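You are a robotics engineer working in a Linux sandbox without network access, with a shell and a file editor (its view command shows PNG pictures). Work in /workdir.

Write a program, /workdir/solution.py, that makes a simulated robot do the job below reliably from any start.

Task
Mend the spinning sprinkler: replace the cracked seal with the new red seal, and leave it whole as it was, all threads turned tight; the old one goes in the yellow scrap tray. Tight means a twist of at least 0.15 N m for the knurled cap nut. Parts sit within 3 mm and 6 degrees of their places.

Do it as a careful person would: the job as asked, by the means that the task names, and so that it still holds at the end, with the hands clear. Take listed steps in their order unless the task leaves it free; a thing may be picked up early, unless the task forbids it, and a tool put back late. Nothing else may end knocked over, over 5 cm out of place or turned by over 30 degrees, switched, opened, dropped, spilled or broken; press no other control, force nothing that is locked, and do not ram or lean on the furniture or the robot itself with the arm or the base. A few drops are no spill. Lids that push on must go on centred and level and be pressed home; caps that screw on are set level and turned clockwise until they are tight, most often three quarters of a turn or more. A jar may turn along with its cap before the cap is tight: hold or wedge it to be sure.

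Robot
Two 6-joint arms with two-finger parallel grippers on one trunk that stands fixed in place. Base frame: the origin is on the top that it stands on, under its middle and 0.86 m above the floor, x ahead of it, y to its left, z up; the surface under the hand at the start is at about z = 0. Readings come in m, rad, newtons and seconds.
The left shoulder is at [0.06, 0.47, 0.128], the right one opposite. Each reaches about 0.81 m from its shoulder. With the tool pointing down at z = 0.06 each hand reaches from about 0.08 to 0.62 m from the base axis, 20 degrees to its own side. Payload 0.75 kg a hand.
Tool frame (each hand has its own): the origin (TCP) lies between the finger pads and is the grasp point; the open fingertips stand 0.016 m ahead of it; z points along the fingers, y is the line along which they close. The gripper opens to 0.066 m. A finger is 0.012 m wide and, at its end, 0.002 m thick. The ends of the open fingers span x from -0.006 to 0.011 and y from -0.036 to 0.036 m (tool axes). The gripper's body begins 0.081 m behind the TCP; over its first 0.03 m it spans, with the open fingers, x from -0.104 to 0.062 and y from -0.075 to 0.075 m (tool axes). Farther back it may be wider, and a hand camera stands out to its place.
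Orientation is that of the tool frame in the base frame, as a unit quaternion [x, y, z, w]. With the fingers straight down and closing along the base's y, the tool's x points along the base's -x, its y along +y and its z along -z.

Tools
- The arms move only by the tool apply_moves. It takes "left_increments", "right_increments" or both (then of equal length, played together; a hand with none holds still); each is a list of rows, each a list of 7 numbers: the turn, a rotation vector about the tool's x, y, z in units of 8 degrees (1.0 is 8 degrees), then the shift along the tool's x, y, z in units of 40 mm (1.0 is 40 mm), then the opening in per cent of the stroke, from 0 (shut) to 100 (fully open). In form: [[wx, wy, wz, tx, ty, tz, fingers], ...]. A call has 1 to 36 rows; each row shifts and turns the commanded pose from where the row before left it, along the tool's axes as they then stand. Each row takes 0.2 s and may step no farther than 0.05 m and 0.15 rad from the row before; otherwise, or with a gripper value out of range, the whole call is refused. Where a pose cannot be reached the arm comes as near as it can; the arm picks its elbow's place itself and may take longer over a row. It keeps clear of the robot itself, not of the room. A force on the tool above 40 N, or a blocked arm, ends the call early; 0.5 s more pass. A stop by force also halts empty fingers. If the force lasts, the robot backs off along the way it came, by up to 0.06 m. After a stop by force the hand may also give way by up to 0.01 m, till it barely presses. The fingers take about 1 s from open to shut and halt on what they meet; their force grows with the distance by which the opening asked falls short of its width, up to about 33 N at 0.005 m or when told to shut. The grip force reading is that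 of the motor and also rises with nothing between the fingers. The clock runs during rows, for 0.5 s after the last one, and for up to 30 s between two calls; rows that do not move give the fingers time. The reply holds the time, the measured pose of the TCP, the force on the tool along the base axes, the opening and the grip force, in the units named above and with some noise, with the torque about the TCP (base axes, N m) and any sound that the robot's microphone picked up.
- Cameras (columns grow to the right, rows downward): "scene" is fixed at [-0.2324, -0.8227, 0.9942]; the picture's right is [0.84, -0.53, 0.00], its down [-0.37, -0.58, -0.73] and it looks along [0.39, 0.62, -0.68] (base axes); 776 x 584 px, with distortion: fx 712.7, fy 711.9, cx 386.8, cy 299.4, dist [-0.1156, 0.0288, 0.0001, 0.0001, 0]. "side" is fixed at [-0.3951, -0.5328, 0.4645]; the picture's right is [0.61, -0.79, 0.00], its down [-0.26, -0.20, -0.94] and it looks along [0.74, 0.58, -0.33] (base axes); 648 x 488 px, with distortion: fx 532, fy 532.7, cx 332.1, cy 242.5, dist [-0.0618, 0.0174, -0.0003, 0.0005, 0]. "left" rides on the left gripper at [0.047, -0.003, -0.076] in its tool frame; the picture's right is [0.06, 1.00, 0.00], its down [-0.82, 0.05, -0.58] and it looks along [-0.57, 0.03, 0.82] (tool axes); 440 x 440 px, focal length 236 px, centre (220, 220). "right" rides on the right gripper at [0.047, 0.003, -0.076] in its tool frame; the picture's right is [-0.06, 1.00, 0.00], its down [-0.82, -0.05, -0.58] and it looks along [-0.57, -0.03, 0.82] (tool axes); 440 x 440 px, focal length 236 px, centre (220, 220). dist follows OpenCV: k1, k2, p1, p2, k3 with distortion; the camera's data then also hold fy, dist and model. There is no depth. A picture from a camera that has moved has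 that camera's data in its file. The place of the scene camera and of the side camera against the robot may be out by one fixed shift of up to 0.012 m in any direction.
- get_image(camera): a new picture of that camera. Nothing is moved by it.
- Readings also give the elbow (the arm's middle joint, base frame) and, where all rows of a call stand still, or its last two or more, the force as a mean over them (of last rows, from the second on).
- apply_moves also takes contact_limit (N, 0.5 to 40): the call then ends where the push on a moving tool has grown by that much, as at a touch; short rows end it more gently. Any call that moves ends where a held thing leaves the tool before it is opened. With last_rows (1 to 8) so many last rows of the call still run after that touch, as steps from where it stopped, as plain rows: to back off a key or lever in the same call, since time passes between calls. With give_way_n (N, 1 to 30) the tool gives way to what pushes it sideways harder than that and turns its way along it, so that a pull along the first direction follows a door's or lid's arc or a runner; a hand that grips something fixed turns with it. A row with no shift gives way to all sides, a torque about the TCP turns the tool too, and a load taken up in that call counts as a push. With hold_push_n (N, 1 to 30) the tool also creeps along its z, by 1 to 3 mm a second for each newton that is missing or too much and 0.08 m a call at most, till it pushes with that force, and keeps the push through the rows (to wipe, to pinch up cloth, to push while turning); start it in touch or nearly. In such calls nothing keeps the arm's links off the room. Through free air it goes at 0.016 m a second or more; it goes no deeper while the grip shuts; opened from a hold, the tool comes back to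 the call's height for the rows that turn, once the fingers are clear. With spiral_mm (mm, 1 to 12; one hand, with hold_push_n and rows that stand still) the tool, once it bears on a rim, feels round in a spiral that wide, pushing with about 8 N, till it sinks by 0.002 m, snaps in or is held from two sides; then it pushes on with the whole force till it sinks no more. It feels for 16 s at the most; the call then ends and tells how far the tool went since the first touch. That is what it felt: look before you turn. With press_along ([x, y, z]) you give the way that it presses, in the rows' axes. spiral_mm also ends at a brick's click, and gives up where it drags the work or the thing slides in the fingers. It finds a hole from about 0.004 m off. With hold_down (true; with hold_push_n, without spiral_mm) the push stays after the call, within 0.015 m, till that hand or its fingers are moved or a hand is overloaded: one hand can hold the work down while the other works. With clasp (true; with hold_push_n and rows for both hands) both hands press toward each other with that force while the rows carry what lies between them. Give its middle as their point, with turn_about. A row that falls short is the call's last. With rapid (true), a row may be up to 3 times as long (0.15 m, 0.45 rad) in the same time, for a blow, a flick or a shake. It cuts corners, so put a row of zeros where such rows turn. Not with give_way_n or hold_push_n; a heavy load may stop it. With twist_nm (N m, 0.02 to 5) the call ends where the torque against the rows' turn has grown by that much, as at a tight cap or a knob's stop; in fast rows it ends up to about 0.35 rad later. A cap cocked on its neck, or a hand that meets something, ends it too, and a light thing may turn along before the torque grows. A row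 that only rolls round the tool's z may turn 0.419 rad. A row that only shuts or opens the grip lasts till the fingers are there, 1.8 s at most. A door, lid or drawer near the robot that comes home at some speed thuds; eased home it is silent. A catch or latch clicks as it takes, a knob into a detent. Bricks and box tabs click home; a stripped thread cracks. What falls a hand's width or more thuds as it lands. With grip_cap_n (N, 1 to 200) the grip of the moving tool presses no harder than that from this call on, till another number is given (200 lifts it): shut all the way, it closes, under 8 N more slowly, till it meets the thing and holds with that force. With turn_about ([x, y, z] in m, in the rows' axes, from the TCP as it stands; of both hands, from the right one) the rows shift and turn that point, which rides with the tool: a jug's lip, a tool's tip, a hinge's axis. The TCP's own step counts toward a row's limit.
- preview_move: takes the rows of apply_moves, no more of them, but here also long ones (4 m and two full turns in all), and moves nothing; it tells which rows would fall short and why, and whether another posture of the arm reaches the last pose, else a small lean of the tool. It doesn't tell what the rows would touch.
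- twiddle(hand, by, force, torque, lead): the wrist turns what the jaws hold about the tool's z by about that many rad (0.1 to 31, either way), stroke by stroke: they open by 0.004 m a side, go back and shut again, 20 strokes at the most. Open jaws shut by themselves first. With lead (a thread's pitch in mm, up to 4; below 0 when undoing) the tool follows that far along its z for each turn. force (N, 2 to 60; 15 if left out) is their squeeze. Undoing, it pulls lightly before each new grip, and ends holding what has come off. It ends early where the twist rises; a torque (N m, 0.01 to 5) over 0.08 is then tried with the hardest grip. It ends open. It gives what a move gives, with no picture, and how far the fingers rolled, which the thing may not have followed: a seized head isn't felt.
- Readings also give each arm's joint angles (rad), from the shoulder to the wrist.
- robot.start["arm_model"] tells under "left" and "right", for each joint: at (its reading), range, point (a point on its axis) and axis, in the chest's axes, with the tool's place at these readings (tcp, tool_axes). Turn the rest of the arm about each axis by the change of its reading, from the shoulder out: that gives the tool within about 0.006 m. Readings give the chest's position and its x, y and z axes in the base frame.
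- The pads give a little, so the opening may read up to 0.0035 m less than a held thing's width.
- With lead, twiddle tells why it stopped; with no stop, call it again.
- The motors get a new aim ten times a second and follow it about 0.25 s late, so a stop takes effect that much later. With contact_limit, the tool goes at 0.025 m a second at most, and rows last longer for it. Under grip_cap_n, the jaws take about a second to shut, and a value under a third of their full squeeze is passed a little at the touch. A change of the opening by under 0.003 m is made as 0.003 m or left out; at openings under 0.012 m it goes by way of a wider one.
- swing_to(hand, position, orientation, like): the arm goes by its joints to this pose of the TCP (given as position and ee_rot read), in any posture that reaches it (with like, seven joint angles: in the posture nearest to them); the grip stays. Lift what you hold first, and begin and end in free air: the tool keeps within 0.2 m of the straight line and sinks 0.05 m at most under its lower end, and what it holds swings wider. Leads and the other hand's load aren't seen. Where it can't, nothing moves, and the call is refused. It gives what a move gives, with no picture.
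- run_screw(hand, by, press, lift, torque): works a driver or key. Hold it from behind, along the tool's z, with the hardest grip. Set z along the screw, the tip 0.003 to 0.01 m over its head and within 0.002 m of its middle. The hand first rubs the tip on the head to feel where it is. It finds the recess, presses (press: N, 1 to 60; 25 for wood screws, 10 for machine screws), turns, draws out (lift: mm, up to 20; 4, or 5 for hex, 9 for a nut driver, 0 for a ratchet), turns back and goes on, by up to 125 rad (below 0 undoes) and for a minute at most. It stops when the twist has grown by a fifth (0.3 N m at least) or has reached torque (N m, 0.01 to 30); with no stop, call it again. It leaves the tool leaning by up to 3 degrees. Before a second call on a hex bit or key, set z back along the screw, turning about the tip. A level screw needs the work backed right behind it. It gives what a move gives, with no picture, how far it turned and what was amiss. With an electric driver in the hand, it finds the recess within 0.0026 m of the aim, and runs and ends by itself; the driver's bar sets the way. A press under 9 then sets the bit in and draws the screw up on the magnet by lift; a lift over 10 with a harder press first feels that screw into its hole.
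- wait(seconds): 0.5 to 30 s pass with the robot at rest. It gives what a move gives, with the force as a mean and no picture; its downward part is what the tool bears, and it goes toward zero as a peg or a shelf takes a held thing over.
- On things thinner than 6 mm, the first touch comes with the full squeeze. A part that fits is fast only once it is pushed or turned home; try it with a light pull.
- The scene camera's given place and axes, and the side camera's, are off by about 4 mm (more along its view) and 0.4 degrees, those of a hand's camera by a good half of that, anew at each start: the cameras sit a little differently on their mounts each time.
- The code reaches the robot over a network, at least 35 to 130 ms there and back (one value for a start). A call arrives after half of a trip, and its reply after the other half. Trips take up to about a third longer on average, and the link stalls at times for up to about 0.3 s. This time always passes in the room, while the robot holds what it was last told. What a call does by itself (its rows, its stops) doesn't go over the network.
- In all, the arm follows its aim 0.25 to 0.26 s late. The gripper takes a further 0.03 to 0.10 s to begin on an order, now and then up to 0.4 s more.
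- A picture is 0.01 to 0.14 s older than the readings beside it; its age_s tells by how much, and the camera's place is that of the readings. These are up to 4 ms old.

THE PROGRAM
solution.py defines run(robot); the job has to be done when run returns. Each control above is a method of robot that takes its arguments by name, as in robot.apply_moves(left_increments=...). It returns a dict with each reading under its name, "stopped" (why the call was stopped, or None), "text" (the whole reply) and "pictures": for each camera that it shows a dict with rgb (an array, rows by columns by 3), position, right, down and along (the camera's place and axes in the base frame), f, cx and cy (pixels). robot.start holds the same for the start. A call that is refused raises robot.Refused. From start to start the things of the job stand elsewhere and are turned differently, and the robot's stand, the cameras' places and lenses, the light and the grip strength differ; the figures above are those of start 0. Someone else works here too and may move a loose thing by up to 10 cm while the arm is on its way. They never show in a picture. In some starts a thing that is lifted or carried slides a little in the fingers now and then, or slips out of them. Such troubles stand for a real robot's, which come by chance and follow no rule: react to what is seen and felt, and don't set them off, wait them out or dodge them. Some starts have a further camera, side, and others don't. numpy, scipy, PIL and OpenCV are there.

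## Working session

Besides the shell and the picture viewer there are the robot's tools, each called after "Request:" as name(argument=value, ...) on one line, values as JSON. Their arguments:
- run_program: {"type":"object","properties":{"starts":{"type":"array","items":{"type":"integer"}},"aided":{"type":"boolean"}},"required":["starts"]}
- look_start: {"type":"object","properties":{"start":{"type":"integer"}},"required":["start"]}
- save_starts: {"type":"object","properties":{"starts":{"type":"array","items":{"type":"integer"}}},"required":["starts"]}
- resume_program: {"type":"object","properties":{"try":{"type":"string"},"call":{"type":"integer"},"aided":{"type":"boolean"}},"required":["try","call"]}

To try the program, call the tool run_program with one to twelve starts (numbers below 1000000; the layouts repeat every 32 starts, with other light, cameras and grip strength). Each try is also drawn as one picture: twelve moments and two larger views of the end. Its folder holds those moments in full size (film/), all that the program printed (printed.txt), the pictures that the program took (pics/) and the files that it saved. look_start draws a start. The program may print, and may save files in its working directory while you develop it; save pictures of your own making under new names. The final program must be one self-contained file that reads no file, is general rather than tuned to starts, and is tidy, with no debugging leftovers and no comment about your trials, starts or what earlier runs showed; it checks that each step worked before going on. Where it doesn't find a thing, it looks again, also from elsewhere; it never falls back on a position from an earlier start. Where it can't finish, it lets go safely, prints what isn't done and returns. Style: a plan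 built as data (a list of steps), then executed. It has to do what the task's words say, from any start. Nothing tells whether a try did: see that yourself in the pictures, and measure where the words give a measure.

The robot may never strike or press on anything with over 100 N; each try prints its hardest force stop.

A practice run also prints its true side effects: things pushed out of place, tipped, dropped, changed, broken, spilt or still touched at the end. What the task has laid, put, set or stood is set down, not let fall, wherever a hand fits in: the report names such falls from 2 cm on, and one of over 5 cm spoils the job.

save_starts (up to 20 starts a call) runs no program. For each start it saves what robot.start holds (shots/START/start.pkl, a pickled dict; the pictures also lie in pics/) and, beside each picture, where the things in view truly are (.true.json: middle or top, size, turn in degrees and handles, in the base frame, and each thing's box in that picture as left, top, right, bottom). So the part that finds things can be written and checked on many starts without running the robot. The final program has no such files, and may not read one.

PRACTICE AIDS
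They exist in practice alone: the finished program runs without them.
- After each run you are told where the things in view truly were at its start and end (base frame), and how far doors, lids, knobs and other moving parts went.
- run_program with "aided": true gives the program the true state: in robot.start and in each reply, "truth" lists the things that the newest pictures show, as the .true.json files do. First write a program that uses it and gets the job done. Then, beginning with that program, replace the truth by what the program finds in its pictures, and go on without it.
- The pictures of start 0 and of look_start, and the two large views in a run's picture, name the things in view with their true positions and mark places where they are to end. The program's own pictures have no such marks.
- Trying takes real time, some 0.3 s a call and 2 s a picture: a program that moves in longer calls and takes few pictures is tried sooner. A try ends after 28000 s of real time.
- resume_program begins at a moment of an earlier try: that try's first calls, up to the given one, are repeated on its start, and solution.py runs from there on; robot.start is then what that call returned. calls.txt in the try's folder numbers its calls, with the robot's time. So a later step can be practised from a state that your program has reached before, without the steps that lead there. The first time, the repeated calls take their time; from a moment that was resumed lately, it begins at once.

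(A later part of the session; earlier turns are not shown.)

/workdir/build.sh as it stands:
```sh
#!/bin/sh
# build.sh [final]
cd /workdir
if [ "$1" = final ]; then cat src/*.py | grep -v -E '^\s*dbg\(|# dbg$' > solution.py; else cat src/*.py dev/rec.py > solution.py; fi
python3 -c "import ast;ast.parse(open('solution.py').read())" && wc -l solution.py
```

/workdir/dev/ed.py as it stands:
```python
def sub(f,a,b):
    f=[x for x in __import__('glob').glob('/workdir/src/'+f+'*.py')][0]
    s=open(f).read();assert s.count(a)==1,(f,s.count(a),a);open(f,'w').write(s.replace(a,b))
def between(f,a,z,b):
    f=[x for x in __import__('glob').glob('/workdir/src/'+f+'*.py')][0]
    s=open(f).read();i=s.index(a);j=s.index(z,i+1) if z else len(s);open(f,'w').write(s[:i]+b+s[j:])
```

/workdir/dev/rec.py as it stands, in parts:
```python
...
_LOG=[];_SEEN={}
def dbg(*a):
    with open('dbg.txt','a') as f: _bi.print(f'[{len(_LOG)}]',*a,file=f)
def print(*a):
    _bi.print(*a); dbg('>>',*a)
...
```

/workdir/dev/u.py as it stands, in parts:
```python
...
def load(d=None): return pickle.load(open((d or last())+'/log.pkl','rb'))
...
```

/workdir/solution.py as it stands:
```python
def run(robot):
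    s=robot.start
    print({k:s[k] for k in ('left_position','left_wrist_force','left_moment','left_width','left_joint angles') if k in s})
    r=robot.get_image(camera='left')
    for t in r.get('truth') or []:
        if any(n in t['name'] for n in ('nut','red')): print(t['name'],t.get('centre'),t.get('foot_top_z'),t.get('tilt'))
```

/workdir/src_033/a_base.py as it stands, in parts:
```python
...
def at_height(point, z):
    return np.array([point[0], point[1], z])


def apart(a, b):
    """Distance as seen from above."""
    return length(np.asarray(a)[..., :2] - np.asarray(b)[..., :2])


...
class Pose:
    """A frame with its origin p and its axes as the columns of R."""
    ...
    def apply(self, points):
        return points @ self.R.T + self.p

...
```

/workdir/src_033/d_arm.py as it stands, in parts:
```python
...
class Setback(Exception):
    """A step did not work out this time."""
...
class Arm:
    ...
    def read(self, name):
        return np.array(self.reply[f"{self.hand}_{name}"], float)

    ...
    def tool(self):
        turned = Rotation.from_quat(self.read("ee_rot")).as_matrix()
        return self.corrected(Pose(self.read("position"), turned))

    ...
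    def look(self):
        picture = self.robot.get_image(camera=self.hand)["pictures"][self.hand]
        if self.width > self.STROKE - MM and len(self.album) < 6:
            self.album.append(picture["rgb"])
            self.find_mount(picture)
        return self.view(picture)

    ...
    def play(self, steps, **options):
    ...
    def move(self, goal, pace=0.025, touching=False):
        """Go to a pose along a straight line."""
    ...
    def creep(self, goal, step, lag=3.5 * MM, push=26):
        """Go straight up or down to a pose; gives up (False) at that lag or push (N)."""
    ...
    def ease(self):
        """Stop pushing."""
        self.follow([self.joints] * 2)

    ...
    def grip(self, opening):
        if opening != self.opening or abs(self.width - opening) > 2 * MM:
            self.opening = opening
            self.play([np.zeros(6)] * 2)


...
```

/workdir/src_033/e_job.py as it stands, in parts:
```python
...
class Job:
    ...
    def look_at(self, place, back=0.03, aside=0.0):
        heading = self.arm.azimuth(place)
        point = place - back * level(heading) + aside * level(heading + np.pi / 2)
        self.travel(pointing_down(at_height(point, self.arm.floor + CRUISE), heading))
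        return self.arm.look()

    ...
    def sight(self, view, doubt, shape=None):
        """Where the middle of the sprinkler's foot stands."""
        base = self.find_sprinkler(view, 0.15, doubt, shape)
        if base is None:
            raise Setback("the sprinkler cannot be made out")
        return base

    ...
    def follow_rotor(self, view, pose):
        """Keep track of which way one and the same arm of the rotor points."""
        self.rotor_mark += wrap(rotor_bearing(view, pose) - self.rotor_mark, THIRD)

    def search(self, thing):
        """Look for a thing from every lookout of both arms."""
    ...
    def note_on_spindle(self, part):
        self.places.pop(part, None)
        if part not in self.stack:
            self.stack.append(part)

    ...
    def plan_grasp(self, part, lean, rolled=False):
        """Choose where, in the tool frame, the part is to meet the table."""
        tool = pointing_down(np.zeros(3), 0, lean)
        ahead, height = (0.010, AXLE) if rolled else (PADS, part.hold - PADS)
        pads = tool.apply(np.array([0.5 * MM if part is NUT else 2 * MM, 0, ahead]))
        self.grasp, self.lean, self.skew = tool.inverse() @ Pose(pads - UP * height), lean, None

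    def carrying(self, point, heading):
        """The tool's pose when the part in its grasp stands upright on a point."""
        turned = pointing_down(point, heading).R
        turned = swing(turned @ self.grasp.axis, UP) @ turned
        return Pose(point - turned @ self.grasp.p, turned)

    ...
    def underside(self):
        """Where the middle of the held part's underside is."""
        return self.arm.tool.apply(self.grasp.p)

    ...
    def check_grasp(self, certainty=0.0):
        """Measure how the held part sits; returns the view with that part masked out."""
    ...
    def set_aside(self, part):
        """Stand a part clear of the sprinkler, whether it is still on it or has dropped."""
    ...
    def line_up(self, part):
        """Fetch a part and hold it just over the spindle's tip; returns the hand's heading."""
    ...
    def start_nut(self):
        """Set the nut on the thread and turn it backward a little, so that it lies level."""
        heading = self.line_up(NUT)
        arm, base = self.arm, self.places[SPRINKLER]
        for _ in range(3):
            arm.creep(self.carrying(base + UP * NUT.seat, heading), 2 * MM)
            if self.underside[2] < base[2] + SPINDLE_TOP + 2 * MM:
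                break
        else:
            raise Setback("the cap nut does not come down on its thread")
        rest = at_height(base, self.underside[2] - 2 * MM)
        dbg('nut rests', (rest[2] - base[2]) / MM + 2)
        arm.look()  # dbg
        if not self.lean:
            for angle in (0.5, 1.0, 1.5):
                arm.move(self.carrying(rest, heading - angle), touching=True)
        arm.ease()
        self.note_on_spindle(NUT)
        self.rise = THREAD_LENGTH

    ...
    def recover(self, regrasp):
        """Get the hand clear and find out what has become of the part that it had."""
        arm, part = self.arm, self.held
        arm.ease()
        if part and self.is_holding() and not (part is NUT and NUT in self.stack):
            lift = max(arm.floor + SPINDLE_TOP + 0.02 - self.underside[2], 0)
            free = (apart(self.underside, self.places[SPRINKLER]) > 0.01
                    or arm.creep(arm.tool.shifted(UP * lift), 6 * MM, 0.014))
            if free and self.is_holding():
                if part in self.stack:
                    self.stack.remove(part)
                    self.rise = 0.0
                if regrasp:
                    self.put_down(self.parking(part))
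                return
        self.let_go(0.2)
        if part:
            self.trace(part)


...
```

```bash
cd /workdir && ./build.sh final; cat runs/033_start213/pics/515_left.json 2>/dev/null | head -c 900; ls runs/033_start213/pics | grep -v png | head -3; sed -n 1,40p dev/off.py
```

```text
1687 solution.py
{"position": [0.1608, 0.0761, 0.2567], "right": [0.95, 0.3122, 0.0067], "down": [0.2705, -0.8334, 0.482], "along": [0.1561, -0.4561, -0.8761], "f": 236.4, "cx": 220.0, "cy": 220.0, "age_s": 0.085}000_left.json
000_right.json
000_scene.json
import sys;sys.path.insert(0,'/workdir/dev')
from u import *
exec(''.join(open(f).read() for f in sorted(glob.glob('/workdir/src/*.py'))))
np.set_printoptions(suppress=True,linewidth=170,precision=2)
def dbg(*a): pass
_c=open('/workdir/dev/cal.py').read();exec(_c[_c.index('def overlay'):_c.index('def run3')]);exec(_c[_c.index('def sdist'):])
def start(s): return pickle.load(open(f'/workdir/shots/{s%32}/start.pkl','rb'))
def arms(s): R=type('R',(),dict(start=start(s)));return {h:Arm(R,h) for h in ('left','right')}
def rundir(r): return r if '/' in r else glob.glob('/workdir/runs/%03d_start%s'%(int(r.split(':')[0]),r.split(':')[1]))[0]
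def pics(r,only=None):
    d=rundir(r);A=arms(int(d.split('start')[1]));L=load(d);out={}
    for x in shots(L):
        if only is not None and x['i'] not in only or x['cam'] not in A: continue
        a=A[x['cam']];a.reply=x['r'];e=L[x['i']-1][2];a.__dict__.update(e['state']);v=a.view(x['pic']);v.rgb=x['pic']['rgb'];v.arm=copy(a);v.truth=x['truth'];v.pic=x['pic']
        v.fits=[(n,v.pose@Pose(*p[0]),v.pose@Pose(*p[1]),c,su,se) for n,p,c,su,se in e.get('fits',[])];out[x['i']]=v
    return out
```

```bash
cd /workdir && python3 - <<'E'
import glob,re,numpy as np
rows=[]
for f in sorted(glob.glob('runs/0[23]*/dbg.txt')):
    if int(f[5:8])<24: continue
    L=open(f).read().split('\n')
    for i,l in enumerate(L):
        if 'nut rests' in l:
            j=i-1;cr=[]
            while 'creep' in L[j] or 'TEXT' in L[j]:
                if 'creep' in L[j]: cr.append([float(x) for x in re.findall(r'-?\d+\.?\d*',L[j].split('creep')[1])])
                j-=1
            cr=np.array(cr[::-1])
            def tr(rng):
                for k in rng:
                    m=re.search(r'capnut (\S+) (\S+) (\S+) (\S+) (\S+)',L[k])
                    if m: return m.group(3)+'/'+m.group(5)
            rows.append((np.hypot(cr[:,0],cr[:,1]).max(),f[5:-8].replace('_start',':'),round(float(l.split()[-1]),1),len(cr),round(cr[-1,6]),tr(range(j,0,-1)),tr(range(i,len(L)))))
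rows.sort()
print(len(rows))
for r in rows: print('%.1f'%r[0],*r[1:],end=' | ')
E
```

```text
54
0.1 027:66 145.5 4 18 153/1 144/0 | 0.3 030:90 145.4 5 16 153/1 145/0 | 0.4 029:99 144.5 5 18 153/2 145/0 | 0.4 027:70 144.3 6 18 154/2 145/0 | 0.5 029:101 146.2 5 19 152/1 145/0 | 0.5 032:81 145.2 4 16 155/1 145/0 | 0.5 030:93 145.2 5 10 154/1 145/0 | 0.6 028:98 145.0 4 15 154/1 145/0 | 0.6 032:78 144.8 5 14 155/0 145/0 | 0.6 024:18 146.5 5 13 152/1 145/1 | 0.6 029:114 145.4 5 15 154/2 145/0 | 0.7 027:64 145.5 4 15 152/0 145/0 | 0.7 030:91 145.8 5 17 152/1 145/0 | 0.7 029:97 145.8 4 18 154/1 145/0 | 0.8 030:84 145.5 4 17 152/1 145/0 | 0.8 027:69 145.4 4 15 154/1 145/0 | 0.8 028:102 145.9 4 18 151/0 144/0 | 0.8 027:74 145.2 4 15 154/1 145/0 | 0.8 030:92 144.3 6 -3 154/1 145/0 | 0.9 030:83 144.9 5 17 153/2 145/0 | 1.0 028:109 144.5 6 19 152/0 144/0 | 1.0 025:23 146.5 4 15 152/0 145/0 | 1.0 028:108 145.4 4 20 154/0 145/0 | 1.0 027:72 145.5 5 6 152/1 144/0 | 1.1 032:79 146.1 4 19 152/1 145/0 | 1.1 032:95 146.9 4 13 153/1 145/2 | 1.1 032:82 147.6 4 10 149/1 144/3 | 1.1 027:75 144.9 5 18 154/2 145/0 | 1.1 027:71 145.3 5 6 154/1 145/0 | 1.1 028:103 145.8 5 16 153/0 145/0 | 1.1 028:111 145.5 5 8 154/1 145/0 | 1.2 028:112 145.3 5 16 153/0 145/0 | 1.2 027:73 146.0 5 3 151/0 145/0 | 1.2 025:22 145.7 4 15 152/0 145/0 | 1.2 030:85 147.0 5 16 153/0 145/0 | 1.3 030:86 144.4 5 18 153/0 145/0 | 1.3 032:80 145.6 5 15 154/1 145/0 | 1.3 029:65 145.4 4 20 152/1 144/0 | 1.4 030:94 144.8 6 14 153/1 145/0 | 1.5 026:36 147.9 4 9 150/7 144/6 | 1.5 027:67 145.2 5 7 150/1 145/0 | 1.5 028:101 145.7 5 16 153/1 145/0 | 1.5 032:77 144.6 5 19 153/1 144/0 | 1.5 024:12 145.9 4 13 153/1 145/0 | 1.6 027:68 145.0 5 6 154/0 145/0 | 1.6 030:87 147.3 4 20 151/5 145/0 | 1.6 025:10 147.3 3 14 148/7 145/0 | 1.7 030:89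 145.9 4 10 154/0 145/0 | 1.7 025:24 146.5 5 18 152/6 145/0 | 1.8 025:19 146.0 5 1 154/2 144/0 | 2.0 030:88 147.8 4 10 153/1 144/6 | 2.4 025:23 150.5 2 3 152/0 149/0 | 3.0 027:65 145.6 4 6 154/7 144/6 | 3.4 026:39 145.3 5 12 153/1 143/6 | 
```

```bash
cd /workdir && python3 - <<'E'
import glob,re,numpy as np,pickle,os
rows=[]
for f in sorted(glob.glob('runs/0[23]*/dbg.txt')):
    if int(f[5:8])<24 or not os.path.exists(f[:-7]+'log.pkl'): continue
    L=open(f).read().split('\n');G=None
    for i,l in enumerate(L):
        if 'nut rests' in l:
            G=G or pickle.load(open(f[:-7]+'log.pkl','rb'))
            n=int(l[1:l.index(']')])
            j=i-1
            while 'creep' not in L[j]: j-=1
            off=np.array([float(x) for x in re.findall(r'-?\d+\.?\d*',L[j].split('creep')[1])][:2])
            hand=[k for k in G[n-1][1] if k.endswith('increments')][0].split('_')[0]
            goal=np.array(G[n-1][2][hand+'_position'][:2])*1e3-off
            k=n
            while not (G[k][0]=='apply_moves' and G[k][1][hand+'_increments'][0][6]>0): k+=1
            p=np.array(G[k-1][2][hand+'_position'])*1e3
            t=next((m.group(5) for m in (re.search(r'capnut (\S+) (\S+) (\S+) (\S+) (\S+)',x) for x in L[i:] if x and int(x[1:x.index(']')])>k) if m),None)
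            rows.append((np.hypot(*(p[:2]-goal)),f[5:-8].replace('_start',':'),round(np.hypot(*off),1),round(p[2]-G[n-1][2][hand+'_position'][2]*1e3,1),t))
rows.sort()
for r in rows: print('%.1f'%r[0],*r[1:],end=' | ')
E
```

```text
0.2 027:66 0.1 -0.4 0 | 0.2 032:81 0.3 -0.4 0 | 0.3 030:88 0.3 -0.3 0 | 0.3 029:114 0.3 -0.4 0 | 0.3 030:92 0.3 0.0 0 | 0.3 032:95 1.0 -1.4 0 | 0.3 030:93 0.4 0.0 0 | 0.4 028:98 0.6 -0.3 0 | 0.5 027:71 1.1 -0.3 0 | 0.6 030:86 0.7 -0.4 0 | 0.6 027:64 0.7 -0.3 0 | 0.7 028:102 0.8 -0.4 0 | 0.7 030:83 0.9 -0.3 0 | 0.7 024:18 0.6 -1.5 0 | 0.7 032:78 0.1 -0.4 0 | 0.8 028:112 1.2 -0.5 0 | 0.8 027:67 1.1 -0.4 0 | 0.8 025:23 2.4 -1.6 148 | 0.9 030:89 0.6 -0.6 0 | 0.9 029:65 1.3 -0.3 0 | 0.9 030:94 0.9 0.1 0 | 0.9 027:72 0.7 -0.2 0 | 1.0 028:103 0.7 -0.3 0 | 1.0 025:23 1.0 0.0 0 | 1.0 030:91 0.7 -0.4 0 | 1.1 028:111 1.0 -0.2 0 | 1.1 028:109 0.9 -0.5 0 | 1.1 027:68 0.8 -0.3 0 | 1.2 032:77 0.8 -0.4 0 | 1.3 032:80 1.2 -0.5 0 | 1.3 025:10 1.6 -0.8 0 | 1.3 027:73 1.2 -0.4 0 | 1.4 029:97 0.7 -0.5 0 | 1.4 025:24 1.7 0.2 0 | 1.5 028:101 0.8 -0.2 0 | 1.5 032:82 0.3 -0.6 0 | 1.6 029:101 0.5 -0.6 0 | 1.7 030:84 0.7 -0.5 0 | 2.0 030:85 1.1 -0.2 0 | 2.1 030:90 0.2 -0.3 0 | 2.1 027:74 0.8 -0.4 0 | 2.2 025:19 1.6 -0.7 0 | 2.2 032:79 1.1 -0.4 0 | 2.3 027:75 0.1 -0.2 0 | 2.4 024:12 0.8 -0.2 0 | 2.6 026:36 1.3 0.1 0 | 2.8 026:39 3.4 0.5 0 | 2.8 030:87 1.6 0.9 0 | 3.0 029:99 0.4 -0.3 0 | 3.0 027:70 0.3 -0.5 0 | 3.2 025:22 1.2 -0.3 0 | 3.3 028:108 1.0 -0.4 0 | 3.9 027:69 0.8 -0.5 0 | 4.3 027:65 3.0 1.9 89 | 
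```

```bash
cd /workdir && cat > dev/tilt.py <<'E'

# development only: the nut is picked up tilted, set on the spindle and let go
_T=dict(lean=None)
_lean_for=Job.lean_for
Job.lean_for=lambda s,part,*p: _T['lean'] if part is NUT and _T['lean'] is not None else _lean_for(s,part,*p)
_lift=Job.lift
def _lift2(s,part,pose):
    ok=_lift(s,part,pose)
    if ok and part is NUT and _T['lean'] is not None: s.plan_grasp(NUT,0);_T['lean']=None
    return ok
Job.lift=_lift2
def _true():
    T={t['name']:t for t in _LOG[-1][2].get('truth') or [] if 'centre' in t}
    n,a=T.get('knurled cap nut'),T.get('cracked seal') or _T.get('a');_T['a']=a
    return n and a and (round(apart(n['centre'],a['centre'])*1e3,1),n['tilt'])
def _trial(s,lean):
    if _T.get('done')==lean:
        if NUT in s.stack or s.held: s.set_aside(NUT)
        return
    _T['lean']=lean*DEG
    heading=s.line_up(NUT);t0=_true()
    _T['done']=lean
    arm,base=s.arm,s.places[SPRINKLER]
    for _ in range(3):
        arm.creep(s.carrying(base+UP*NUT.seat,heading),2*MM)
        if s.underside[2]<base[2]+SPINDLE_TOP+2*MM: break
    touch=s.underside;arm.look();t1=_true()
    rest=at_height(base,touch[2]-2*MM)
    for angle in (0.5,1.0,1.5): arm.move(s.carrying(rest,heading-angle),touching=True)
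    arm.ease();rise=s.underside[2]-touch[2]
    view=s.check_grasp();t2=_true();b=s.sight(view,0.3);seen=apart((view.tool@s.grasp).apply(UP*0.013),b)
    s.note_on_spindle(NUT);s.rise=THREAD_LENGTH
    arm.grip(AJAR);arm.play([np.zeros(6)]*3);arm.look();t3=_true()
    dbg('TRIAL',lean,'drift %.1f rise %.1f seen %.1f z %.1f'%(apart(touch,base)/MM,rise/MM,seen/MM,(touch[2]-base[2])/MM),t0,t1,t2,t3)
    s.set_aside(NUT)
PLAN[2:-1]=[Step('trial',_trial,(a,)) for a in (7,-7,9,-9,6,-6)]
ATTEMPTS=3
def print(*a): dbg('>>',*a)
E
./build.sh; cat dev/tilt.py >> solution.py
```

```text
1751 solution.py
```

Request:
run_program(starts=[10,14,21,23,27], aided=true)

```text
start 10: the program crashed; ended at 278 s after 174 calls; force stops 0; side effects: sp nut is still touched; picture: runs/038_start10/film.png
truly, at the start (base frame, m): sprinkler foot middle [0.158, -0.092, 0.073], turned -93.0 degrees; red seal middle [0.24, 0.083, 0.011], turned -57.0 degrees; sprinkler rotor middle [0.145, -0.089, 0.125], turned -93.0 degrees; knurled cap nut middle [0.152, -0.091, 0.149], turned -93.0 degrees; cracked seal middle [0.152, -0.091, 0.077], turned -93.0 degrees; yellow scrap tray top [0.222, -0.27, 0.004], turned -111.0 degrees; sprinkler leaflet middle [0.61, -0.227, 0.133], turned -96.0 degrees; yellow scrap tray middle [0.222, -0.27, 0.014], turned -111.0 degrees
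truly, at the end (base frame, m): sprinkler foot middle [0.158, -0.092, 0.073], turned -93.0 degrees; red seal middle [0.24, 0.083, 0.011], turned -57.0 degrees; sprinkler rotor middle [0.145, -0.09, 0.125], turned -93.0 degrees; knurled cap nut middle [-0.051, -0.239, 0.044], turned -113.0 degrees; cracked seal middle [0.152, -0.091, 0.077], turned -93.0 degrees; yellow scrap tray top [0.222, -0.27, 0.004], turned -111.0 degrees; yellow scrap tray middle [0.222, -0.27, 0.014], turned -111.0 degrees; spares dish middle [0.24, 0.083, 0.004], turned -57.0 degrees
CRASH                         ~~~~~~~~~^~~~~~~~~~~~~~~~~
TypeError: unsupported operand type(s) for -: 'float' and 'NoneType'

start 14: the program crashed; ended at 214 s after 132 calls; force stops 0; side effects: sp nut is still touched; picture: runs/038_start14/film.png
truly, at the start (base frame, m): sprinkler foot middle [0.282, -0.01, 0.073], turned -89.0 degrees; red seal middle [0.208, 0.142, 0.011], turned -62.0 degrees; sprinkler rotor middle [0.269, -0.009, 0.125], turned -89.0 degrees; knurled cap nut middle [0.277, -0.01, 0.149], turned -89.0 degrees; cracked seal middle [0.277, -0.01, 0.077], turned -89.0 degrees; yellow scrap tray top [0.224, -0.254, 0.004], turned -112.0 degrees; yellow scrap tray middle [0.224, -0.254, 0.014], turned -112.0 degrees; spares dish middle [0.208, 0.142, 0.004], turned -62.0 degrees; sprinkler leaflet middle [0.608, -0.211, 0.133], turned -96.0 degrees
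truly, at the end (base frame, m): sprinkler foot middle [0.282, -0.01, 0.073], turned -89.0 degrees; red seal middle [0.208, 0.142, 0.011], turned -62.0 degrees; sprinkler rotor middle [0.268, -0.009, 0.125], turned -89.0 degrees; knurled cap nut middle [0.064, -0.221, 0.043], turned 145.0 degrees; cracked seal middle [0.276, -0.011, 0.077], turned -89.0 degrees; yellow scrap tray top [0.224, -0.254, 0.004], turned -112.0 degrees; yellow scrap tray middle [0.224, -0.254, 0.014], turned -112.0 degrees; spares dish middle [0.208, 0.142, 0.004], turned -62.0 degrees
CRASH                         ~~~~~~~~~^~~~~~~~~~~~~~~~~
TypeError: unsupported operand type(s) for -: 'float' and 'NoneType'

start 21: the program crashed; ended at 200 s after 119 calls; force stops 0; side effects: sp nut is still touched; picture: runs/038_start21/film.png
truly, at the start (base frame, m): sprinkler foot middle [0.164, 0.037, 0.073], turned 73.0 degrees; red seal middle [0.101, -0.146, 0.011], turned 84.0 degrees; sprinkler rotor middle [0.176, 0.032, 0.125], turned 73.0 degrees; knurled cap nut middle [0.169, 0.036, 0.149], turned 73.0 degrees; cracked seal middle [0.169, 0.036, 0.077], turned 73.0 degrees; spares dish middle [0.101, -0.146, 0.004], turned 84.0 degrees; yellow scrap tray middle [0.002, 0.215, 0.014], turned 99.0 degrees
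truly, at the end (base frame, m): sprinkler foot middle [0.164, 0.038, 0.073], turned 74.0 degrees; red seal middle [0.101, -0.146, 0.011], turned 84.0 degrees; sprinkler rotor middle [0.177, 0.033, 0.125], turned 74.0 degrees; knurled cap nut middle [0.127, 0.257, 0.045], turned 71.0 degrees; cracked seal middle [0.17, 0.036, 0.077], turned 74.0 degrees; yellow scrap tray middle [0.002, 0.215, 0.014], turned 99.0 degrees; sprinkler leaflet middle [-0.259, 0.137, 0.133], turned 96.0 degrees; spares dish middle [0.101, -0.146, 0.004], turned 84.0 degrees
CRASH                         ~~~~~~~~~^~~~~~~~~~~~~~~~~
TypeError: unsupported operand type(s) for -: 'float' and 'NoneType'

start 23: the program crashed; ended at 197 s after 123 calls; force stops 0; side effects: sp nut is still touched; picture: runs/038_start23/film.png
truly, at the start (base frame, m): sprinkler foot middle [0.183, -0.044, 0.073], turned -110.0 degrees; red seal middle [0.144, 0.14, 0.011], turned -62.0 degrees; sprinkler rotor middle [0.171, -0.038, 0.125], turned -110.0 degrees; knurled cap nut middle [0.178, -0.043, 0.149], turned -110.0 degrees; cracked seal middle [0.178, -0.043, 0.077], turned -110.0 degrees; yellow scrap tray top [0.218, -0.258, 0.004], turned -45.0 degrees; sprinkler leaflet middle [0.495, -0.252, 0.133], turned -78.0 degrees; spares dish middle [0.144, 0.14, 0.004], turned -62.0 degrees; yellow scrap tray middle [0.218, -0.258, 0.014], turned -45.0 degrees
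truly, at the end (base frame, m): sprinkler foot middle [0.183, -0.045, 0.073], turned -110.0 degrees; red seal middle [0.144, 0.14, 0.011], turned -62.0 degrees; sprinkler rotor middle [0.171, -0.038, 0.125], turned -110.0 degrees; knurled cap nut middle [0.313, -0.379, 0.042], turned -176.0 degrees; cracked seal middle [0.178, -0.043, 0.077], turned -110.0 degrees; yellow scrap tray top [0.218, -0.258, 0.004], turned -45.0 degrees; yellow scrap tray middle [0.218, -0.258, 0.014], turned -45.0 degrees; sprinkler leaflet middle [0.495, -0.252, 0.133], turned -78.0 degrees; spares dish middle [0.144, 0.14, 0.004], turned -62.0 degrees
CRASH                         ~~~~~~~~~^~~~~~~~~~~~~~~~~
TypeError: unsupported operand type(s) for -: 'float' and 'NoneType'

start 27: the program crashed; ended at 179 s after 118 calls; force stops 0; side effects: sp nut is still touched; picture: runs/038_start27/film.png
truly, at the start (base frame, m): sprinkler foot middle [0.151, -0.06, 0.073], turned -93.0 degrees; red seal middle [0.118, 0.16, 0.011], turned -71.0 degrees; sprinkler rotor middle [0.137, -0.058, 0.125], turned -93.0 degrees; knurled cap nut middle [0.145, -0.06, 0.149], turned -93.0 degrees; cracked seal middle [0.145, -0.06, 0.077], turned -93.0 degrees; yellow scrap tray top [0.154, -0.26, 0.004], turned -113.0 degrees; sprinkler leaflet middle [0.508, -0.29, 0.133], turned -93.0 degrees; yellow scrap tray middle [0.154, -0.26, 0.014], turned -113.0 degrees
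truly, at the end (base frame, m): sprinkler foot middle [0.151, -0.061, 0.073], turned -93.0 degrees; red seal middle [0.118, 0.16, 0.011], turned -71.0 degrees; sprinkler rotor middle [0.137, -0.058, 0.125], turned -93.0 degrees; knurled cap nut middle [0.306, -0.254, 0.039], turned -156.0 degrees; cracked seal middle [0.145, -0.06, 0.077], turned -93.0 degrees; yellow scrap tray top [0.154, -0.26, 0.004], turned -113.0 degrees; yellow scrap tray middle [0.154, -0.26, 0.014], turned -113.0 degrees; sprinkler leaflet middle [0.508, -0.29, 0.133], turned -93.0 degrees; spares dish middle [0.118, 0.16, 0.004], turned -71.0 degrees
CRASH                         ~~~~~~~~~^~~~~~~~~~~~~~~~~
TypeError: unsupported operand type(s) for -: 'float' and 'NoneType'
```

```bash
cd /workdir && ./build.sh final; for d in runs/038_*; do echo $d; grep -h "TRIAL\|>>" $d/dbg.txt | sed 's/np.float64//g' | cut -c1-130; done
```

```text
1687 solution.py
runs/038_start10
[108] >> trial: the cap nut is no longer where it was
runs/038_start14
runs/038_start21
runs/038_start23
runs/038_start27
```

```bash
cd /workdir && sed -i "s/^    _T\['lean'\]=lean\*DEG/    _T['lean']=lean*DEG\n    if s.rotor_home is None:\n        v=s.look_at(s.places[SPRINKLER]);s.follow_rotor(v,Pose(s.sight(v,1.5)+UP*ROTOR.seat));s.rotor_home=s.rotor_mark/" dev/tilt.py && ./build.sh && cat dev/tilt.py >> solution.py && grep -n -A3 "_T\['lean'\]=lean" solution.py
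```

```text
1751 solution.py
1771:    _T['lean']=lean*DEG
1772-    if s.rotor_home is None:
1773-        v=s.look_at(s.places[SPRINKLER]);s.follow_rotor(v,Pose(s.sight(v,1.5)+UP*ROTOR.seat));s.rotor_home=s.rotor_mark
1774-    heading=s.line_up(NUT);t0=_true()
```

Request:
run_program(starts=[14,21,23,27], aided=true)

```text
start 14: the program ran to its end; ended at 883 s after 620 calls; force stops 0; side effects: none; picture: runs/039_start14/film.png
truly, at the start (base frame, m): sprinkler foot middle [0.282, -0.01, 0.073], turned -89.0 degrees; red seal middle [0.208, 0.142, 0.011], turned -62.0 degrees; sprinkler rotor middle [0.269, -0.009, 0.125], turned -89.0 degrees; knurled cap nut middle [0.277, -0.01, 0.149], turned -89.0 degrees; cracked seal middle [0.277, -0.01, 0.077], turned -89.0 degrees; yellow scrap tray top [0.224, -0.254, 0.004], turned -112.0 degrees; yellow scrap tray middle [0.224, -0.254, 0.014], turned -112.0 degrees; spares dish middle [0.208, 0.142, 0.004], turned -62.0 degrees; sprinkler leaflet middle [0.608, -0.211, 0.133], turned -96.0 degrees
truly, at the end (base frame, m): sprinkler foot middle [0.282, -0.015, 0.073], turned -78.0 degrees; red seal middle [0.208, 0.142, 0.011], turned -62.0 degrees; sprinkler rotor middle [0.268, -0.016, 0.125], turned -79.0 degrees; knurled cap nut middle [0.073, -0.22, 0.013], turned 137.0 degrees; cracked seal middle [0.277, -0.016, 0.077], turned -79.0 degrees; yellow scrap tray top [0.224, -0.254, 0.004], turned -112.0 degrees; yellow scrap tray middle [0.224, -0.254, 0.014], turned -112.0 degrees; spares dish middle [0.208, 0.142, 0.004], turned -62.0 degrees; sprinkler leaflet middle [0.608, -0.211, 0.133], turned -96.0 degrees

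start 21: the program ran to its end; ended at 1021 s after 679 calls; force stops 0; side effects: none; picture: runs/039_start21/film.png
truly, at the start (base frame, m): sprinkler foot middle [0.164, 0.037, 0.073], turned 73.0 degrees; red seal middle [0.101, -0.146, 0.011], turned 84.0 degrees; sprinkler rotor middle [0.176, 0.032, 0.125], turned 73.0 degrees; knurled cap nut middle [0.169, 0.036, 0.149], turned 73.0 degrees; cracked seal middle [0.169, 0.036, 0.077], turned 73.0 degrees; spares dish middle [0.101, -0.146, 0.004], turned 84.0 degrees; yellow scrap tray middle [0.002, 0.215, 0.014], turned 99.0 degrees
truly, at the end (base frame, m): sprinkler foot middle [0.164, 0.039, 0.073], turned 75.0 degrees; red seal middle [0.101, -0.146, 0.011], turned 84.0 degrees; sprinkler rotor middle [0.177, 0.035, 0.125], turned 80.0 degrees; knurled cap nut middle [0.129, 0.254, 0.013], turned 174.0 degrees; cracked seal middle [0.169, 0.037, 0.077], turned 79.0 degrees; yellow scrap tray top [0.002, 0.215, 0.004], turned 99.0 degrees; spares dish middle [0.101, -0.146, 0.004], turned 84.0 degrees; yellow scrap tray middle [0.002, 0.215, 0.014], turned 99.0 degrees

start 23: the program ran to its end; ended at 802 s after 563 calls; force stops 0; side effects: none; picture: runs/039_start23/film.png
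truly, at the start (base frame, m): sprinkler foot middle [0.183, -0.044, 0.073], turned -110.0 degrees; red seal middle [0.144, 0.14, 0.011], turned -62.0 degrees; sprinkler rotor middle [0.171, -0.038, 0.125], turned -110.0 degrees; knurled cap nut middle [0.178, -0.043, 0.149], turned -110.0 degrees; cracked seal middle [0.178, -0.043, 0.077], turned -110.0 degrees; yellow scrap tray top [0.218, -0.258, 0.004], turned -45.0 degrees; sprinkler leaflet middle [0.495, -0.252, 0.133], turned -78.0 degrees; spares dish middle [0.144, 0.14, 0.004], turned -62.0 degrees; yellow scrap tray middle [0.218, -0.258, 0.014], turned -45.0 degrees
truly, at the end (base frame, m): sprinkler foot middle [0.181, -0.041, 0.073], turned -113.0 degrees; red seal middle [0.144, 0.14, 0.011], turned -62.0 degrees; sprinkler rotor middle [0.169, -0.034, 0.125], turned -112.0 degrees; knurled cap nut middle [0.273, -0.189, 0.013], turned -153.0 degrees; cracked seal middle [0.176, -0.038, 0.077], turned -114.0 degrees; yellow scrap tray top [0.218, -0.258, 0.004], turned -45.0 degrees; yellow scrap tray middle [0.218, -0.258, 0.014], turned -45.0 degrees; sprinkler leaflet middle [0.495, -0.252, 0.133], turned -78.0 degrees; spares dish middle [0.144, 0.14, 0.004], turned -62.0 degrees

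start 27: the program ran to its end; ended at 977 s after 689 calls; force stops 0; side effects: none; picture: runs/039_start27/film.png
truly, at the start (base frame, m): sprinkler foot middle [0.151, -0.06, 0.073], turned -93.0 degrees; red seal middle [0.118, 0.16, 0.011], turned -71.0 degrees; sprinkler rotor middle [0.137, -0.058, 0.125], turned -93.0 degrees; knurled cap nut middle [0.145, -0.06, 0.149], turned -93.0 degrees; cracked seal middle [0.145, -0.06, 0.077], turned -93.0 degrees; yellow scrap tray top [0.154, -0.26, 0.004], turned -113.0 degrees; sprinkler leaflet middle [0.508, -0.29, 0.133], turned -93.0 degrees; yellow scrap tray middle [0.154, -0.26, 0.014], turned -113.0 degrees
truly, at the end (base frame, m): sprinkler foot middle [0.156, -0.062, 0.073], turned -86.0 degrees; red seal middle [0.118, 0.162, 0.011], turned -72.0 degrees; sprinkler rotor middle [0.142, -0.061, 0.125], turned -87.0 degrees; knurled cap nut middle [0.309, -0.257, 0.013], turned 40.0 degrees; cracked seal middle [0.15, -0.062, 0.077], turned -87.0 degrees; yellow scrap tray top [0.154, -0.26, 0.004], turned -113.0 degrees; sprinkler leaflet middle [0.508, -0.29, 0.133], turned -93.0 degrees; yellow scrap tray middle [0.154, -0.26, 0.014], turned -113.0 degrees; spares dish middle [0.118, 0.162, 0.004], turned -72.0 degrees
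```

```bash
cd /workdir && ./build.sh final; for d in runs/039_*; do echo $d; grep -h "TRIAL\|>>" $d/dbg.txt | sed 's/np.float64//g' | cut -c1-130; done
```

```text
1687 solution.py
runs/039_start14
[155] TRIAL 7 drift 1.2 rise -0.4 seen 2.8 z 147.4 ((1.0), 6) ((1.0), 0) ((1.0), 0) ((1.0), 0)
[175] >> trial: the right wrist was stopped: stopped in row 6 (right hand): the held thing left the tool; the commanded pose is no
[265] TRIAL -7 drift 0.8 rise -0.4 seen 0.6 z 143.7 ((1.4), 7) ((1.0), 6) ((0.0), 0) ((0.0), 0)
[272] >> trial: the right wrist was stopped: stopped in row 6 (right hand): the held thing left the tool; the commanded pose is no
[362] TRIAL 9 drift 0.8 rise -0.4 seen 2.6 z 147.5 ((1.0), 7) ((0.0), 0) ((0.0), 0) ((0.0), 0)
[432] TRIAL -9 drift 0.7 rise -0.2 seen 1.1 z 145.9 ((1.4), 1) ((0.0), 0) ((0.0), 0) ((0.0), 0)
[515] TRIAL 6 drift 0.9 rise -0.3 seen 2.1 z 146.9 ((3.6), 5) ((1.4), 0) ((1.4), 0) ((1.4), 0)
[587] TRIAL -6 drift 0.7 rise -0.1 seen 0.4 z 145.5 ((1.0), 1) ((1.0), 1) ((1.4), 0) ((1.4), 0)
[620] >> The sprinkler is mended.
runs/039_start21
[155] TRIAL 7 drift 0.5 rise -0.3 seen 1.1 z 146.5 ((1.0), 7) ((0.0), 0) ((0.0), 0) ((0.0), 0)
[231] TRIAL -7 drift 1.0 rise -0.4 seen 0.4 z 144.2 ((1.0), 4) ((0.0), 0) ((0.0), 0) ((0.0), 0)
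[307] TRIAL 9 drift 1.3 rise 0.0 seen 1.2 z 149.1 ((3.0), 12) ((4.0), 11) ((2.8), 13) ((0.0), 0)
[313] >> trial: the left wrist was stopped: stopped in row 7 (left hand): the held thing left the tool; the commanded pose is now 
[378] >> trial: the cap nut is no longer where it was
[464] TRIAL -9 drift 1.2 rise -1.1 seen 0.2 z 144.0 ((1.4), 3) ((0.0), 0) ((1.0), 0) ((0.0), 0)
[477] >> trial: the left arm was stopped: stopped in row 9 (left hand): the held thing left the tool; the commanded pose is now th
[572] TRIAL 6 drift 0.2 rise -0.5 seen 2.5 z 147.2 ((4.5), 6) ((0.0), 0) ((0.0), 0) ((0.0), 0)
[647] TRIAL -6 drift 1.7 rise -0.1 seen 0.4 z 143.0 ((2.0), 5) ((0.0), 0) ((0.0), 0) ((0.0), 0)
[679] >> The sprinkler is mended.
runs/039_start23
[152] TRIAL 7 drift 0.3 rise -0.3 seen 2.4 z 148.1 ((0.0), 0) ((0.0), 0) ((0.0), 0) ((0.0), 0)
[234] TRIAL -7 drift 0.9 rise 0.1 seen 0.8 z 144.1 ((1.0), 4) ((0.0), 0) ((0.0), 0) ((0.0), 0)
[315] TRIAL 9 drift 0.6 rise -0.5 seen 1.8 z 147.2 ((1.0), 5) ((0.0), 0) ((1.0), 0) ((1.0), 0)
[389] TRIAL -9 drift 0.9 rise 0.3 seen 0.9 z 145.5 ((1.0), 3) ((2.2), 3) ((0.0), 0) ((0.0), 0)
[467] TRIAL 6 drift 1.1 rise -0.4 seen 1.6 z 147.4 ((1.0), 7) ((0.0), 0) ((0.0), 0) ((0.0), 0)
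[538] TRIAL -6 drift 0.3 rise -0.4 seen 1.3 z 144.2 ((1.4), 5) ((0.0), 0) ((0.0), 0) ((0.0), 0)
[555] >> trial: the right arm was stopped: stopped in row 5 (right hand): the held thing left the tool; the commanded pose is now 
[563] >> The sprinkler is mended.
runs/039_start27
[155] TRIAL 7 drift 0.6 rise -0.5 seen 2.1 z 148.0 ((1.4), 7) ((0.0), 0) ((0.0), 0) ((0.0), 0)
[237] TRIAL -7 drift 1.5 rise -0.3 seen 0.2 z 143.0 ((0.0), 7) ((0.0), 0) ((0.0), 0) ((0.0), 0)
[315] TRIAL 9 drift 4.4 rise -0.3 seen 1.4 z 147.7 ((1.4), 7) ((6.3), 12) ((3.2), 12) ((0.0), 0)
[323] >> trial: the right wrist was stopped: stopped in row 8 (right hand): the held thing left the tool; the commanded pose is no
[434] TRIAL -9 drift 1.1 rise -0.7 seen 0.4 z 146.1 ((1.0), 3) ((1.0), 0) ((1.4), 0) ((1.4), 0)
[446] >> trial: the left arm was stopped: stopped in row 4 (left hand): the held thing left the tool; the commanded pose is now th
[473] >> trial: the right wrist was stopped: stopped in row 8 (right hand): the held thing left the tool; the commanded pose is no
[571] TRIAL 6 drift 0.4 rise -0.6 seen 0.5 z 147.3 ((1.0), 11) ((0.0), 0) ((0.0), 0) ((0.0), 0)
[655] TRIAL -6 drift 1.0 rise -0.4 seen 0.4 z 144.8 ((1.0), 5) ((0.0), 0) ((0.0), 0) ((0.0), 0)
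[689] >> The sprinkler is mended.
```

```bash
cd /workdir && python3 - <<'E'
exec(open('dev/ed.py').read())
sub('e','''        rest = at_height(base, self.underside[2] - 2 * MM)
''','''        touch = self.underside
        rest = at_height(base, touch[2] - 2 * MM)
''')
sub('e','''        arm.ease()
        self.note_on_spindle(NUT)
''','''        arm.ease()
        if apart(touch, base) > 5 * MM or self.underside[2] > touch[2] + 1.3 * MM:
            raise Setback("the cap nut sits cocked on the spindle's tip")
        self.note_on_spindle(NUT)
''')
sub('e','''                if regrasp:
''','''                if regrasp or part is NUT:
''')
E
cat > dev/cock.py <<'E'

# development only: the first pick-up of the nut is badly tilted
_T=dict(lean=None,n=0)
_lean_for=Job.lean_for
Job.lean_for=lambda s,part,*p: _T['lean'] if part is NUT and _T['lean'] is not None else _lean_for(s,part,*p)
_lift=Job.lift
def _lift2(s,part,pose):
    ok=_lift(s,part,pose)
    if ok and part is NUT and _T['lean'] is not None: s.plan_grasp(NUT,0);_T['lean']=None
    return ok
Job.lift=_lift2
def _prep(s):
    v=s.look_at(s.places[SPRINKLER]);s.follow_rotor(v,Pose(s.sight(v,1.5)+UP*ROTOR.seat));s.rotor_home=s.rotor_mark;_T['lean']=15*DEG
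PLAN[2:-3]=[Step('prep',_prep)]
E
./build.sh && cat dev/cock.py >> solution.py
```

```text
1754 solution.py
```

Request:
run_program(starts=[1,21,27,7], aided=true)

```text
start 1: the program ran to its end; ended at 357 s after 217 calls; force stops 0; side effects: none; picture: runs/040_start1/film.png
truly, at the start (base frame, m): sprinkler foot middle [0.204, -0.055, 0.073], turned -91.0 degrees; red seal middle [0.104, 0.095, 0.011], turned -83.0 degrees; sprinkler rotor middle [0.191, -0.053, 0.125], turned -91.0 degrees; knurled cap nut middle [0.199, -0.055, 0.149], turned -91.0 degrees; cracked seal middle [0.199, -0.055, 0.077], turned -91.0 degrees; yellow scrap tray top [0.204, -0.224, 0.004], turned -59.0 degrees; yellow scrap tray middle [0.204, -0.224, 0.014], turned -59.0 degrees; sprinkler leaflet middle [0.469, -0.332, 0.133], turned -75.0 degrees
truly, at the end (base frame, m): sprinkler foot middle [0.204, -0.055, 0.073], turned -90.0 degrees; red seal middle [0.104, 0.095, 0.011], turned -83.0 degrees; sprinkler rotor middle [0.19, -0.053, 0.125], turned -90.0 degrees; knurled cap nut middle [0.198, -0.055, 0.149], turned -165.0 degrees; cracked seal middle [0.198, -0.055, 0.077], turned -91.0 degrees; yellow scrap tray top [0.204, -0.224, 0.004], turned -59.0 degrees; sprinkler leaflet middle [0.469, -0.332, 0.133], turned -75.0 degrees; yellow scrap tray middle [0.204, -0.224, 0.014], turned -59.0 degrees
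The sprinkler is mended.

start 21: the program ran to its end; ended at 645 s after 379 calls; force stops 0; side effects: none; picture: runs/040_start21/film.png
truly, at the start (base frame, m): sprinkler foot middle [0.164, 0.037, 0.073], turned 73.0 degrees; red seal middle [0.101, -0.146, 0.011], turned 84.0 degrees; sprinkler rotor middle [0.176, 0.032, 0.125], turned 73.0 degrees; knurled cap nut middle [0.169, 0.036, 0.149], turned 73.0 degrees; cracked seal middle [0.169, 0.036, 0.077], turned 73.0 degrees; spares dish middle [0.101, -0.146, 0.004], turned 84.0 degrees; yellow scrap tray middle [0.002, 0.215, 0.014], turned 99.0 degrees
truly, at the end (base frame, m): sprinkler foot middle [0.164, 0.038, 0.073], turned 73.0 degrees; red seal middle [0.101, -0.146, 0.011], turned 84.0 degrees; sprinkler rotor middle [0.176, 0.032, 0.125], turned 73.0 degrees; knurled cap nut middle [0.169, 0.036, 0.149], turned 111.0 degrees; cracked seal middle [0.169, 0.036, 0.077], turned 73.0 degrees; yellow scrap tray top [-0.023, 0.214, 0.004], turned 110.0 degrees; spares dish middle [0.101, -0.146, 0.004], turned 84.0 degrees; yellow scrap tray middle [-0.023, 0.214, 0.014], turned 110.0 degrees
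screw the cap nut tight: the left arm was stopped: stopped in row 7 (left hand): the held thing left the tool; the commanded pose is now the measured one
screw the cap nut tight: the left arm was stopped: stopped in row 7 (left hand): the held thing left the tool; the commanded pose is now the measured one
The sprinkler is mended.

start 27: the program ran to its end; ended at 423 s after 276 calls; force stops 0; side effects: none; picture: runs/040_start27/film.png
truly, at the start (base frame, m): sprinkler foot middle [0.151, -0.06, 0.073], turned -93.0 degrees; red seal middle [0.118, 0.16, 0.011], turned -71.0 degrees; sprinkler rotor middle [0.137, -0.058, 0.125], turned -93.0 degrees; knurled cap nut middle [0.145, -0.06, 0.149], turned -93.0 degrees; cracked seal middle [0.145, -0.06, 0.077], turned -93.0 degrees; yellow scrap tray top [0.154, -0.26, 0.004], turned -113.0 degrees; sprinkler leaflet middle [0.508, -0.29, 0.133], turned -93.0 degrees; yellow scrap tray middle [0.154, -0.26, 0.014], turned -113.0 degrees
truly, at the end (base frame, m): sprinkler foot middle [0.154, -0.063, 0.073], turned -96.0 degrees; red seal middle [0.118, 0.16, 0.011], turned -71.0 degrees; sprinkler rotor middle [0.14, -0.06, 0.125], turned -96.0 degrees; knurled cap nut middle [0.148, -0.062, 0.149], turned -159.0 degrees; cracked seal middle [0.148, -0.062, 0.077], turned -95.0 degrees; yellow scrap tray top [0.154, -0.26, 0.004], turned -113.0 degrees; sprinkler leaflet middle [0.508, -0.29, 0.133], turned -93.0 degrees; yellow scrap tray middle [0.154, -0.26, 0.014], turned -113.0 degrees; spares dish middle [0.118, 0.16, 0.004], turned -71.0 degrees
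screw the cap nut tight: the cap nut does not come down on its thread
The sprinkler is mended.

start 7: the program ran to its end; ended at 447 s after 270 calls; force stops 0; side effects: none; picture: runs/040_start7/film.png
truly, at the start (base frame, m): sprinkler foot middle [0.193, -0.045, 0.073], turned -81.0 degrees; red seal middle [0.191, 0.155, 0.011], turned -55.0 degrees; sprinkler rotor middle [0.18, -0.046, 0.125], turned -81.0 degrees; knurled cap nut middle [0.188, -0.046, 0.149], turned -81.0 degrees; cracked seal middle [0.188, -0.046, 0.077], turned -81.0 degrees; yellow scrap tray top [0.227, -0.238, 0.004], turned -74.0 degrees; sprinkler leaflet middle [0.459, -0.275, 0.133], turned -84.0 degrees; yellow scrap tray middle [0.227, -0.238, 0.014], turned -74.0 degrees; spares dish middle [0.191, 0.155, 0.004], turned -55.0 degrees
truly, at the end (base frame, m): sprinkler foot middle [0.193, -0.044, 0.073], turned -81.0 degrees; red seal middle [0.191, 0.155, 0.011], turned -55.0 degrees; sprinkler rotor middle [0.179, -0.045, 0.125], turned -81.0 degrees; knurled cap nut middle [0.188, -0.045, 0.149], turned 3.0 degrees; cracked seal middle [0.188, -0.045, 0.077], turned -81.0 degrees; yellow scrap tray top [0.227, -0.238, 0.004], turned -74.0 degrees; sprinkler leaflet middle [0.459, -0.275, 0.133], turned -84.0 degrees; yellow scrap tray middle [0.227, -0.238, 0.014], turned -74.0 degrees; spares dish middle [0.191, 0.155, 0.004], turned -55.0 degrees
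screw the cap nut tight: the cap nut is no longer where it was
The sprinkler is mended.
```

```bash
cd /workdir && ./build.sh final; diff final_033.py solution.py; for d in runs/040_*; do echo $d; grep -h -A1 "nut rests" $d/dbg.txt | grep -o "nut rests .....\|capnut[^|]*"; done
```

```text
1690 solution.py
1585c1585,1586
<         rest = at_height(base, self.underside[2] - 2 * MM)
---
>         touch = self.underside
>         rest = at_height(base, touch[2] - 2 * MM)
1589a1591,1592
>         if apart(touch, base) > 5 * MM or self.underside[2] > touch[2] + 1.3 * MM:
>             raise Setback("the cap nut sits cocked on the spindle's tip")
1639c1642
<                 if regrasp:
---
>                 if regrasp or part is NUT:
runs/040_start1
nut rests 147.2
capnut 200 -52 143 -77 7 
runs/040_start21
nut rests 145.9
capnut 169 36 145 103 0 
runs/040_start27
nut rests 146.4
capnut 145 -60 145 -155 0 
runs/040_start7
nut rests 147.1
capnut 188 -46 144 3 0 
```

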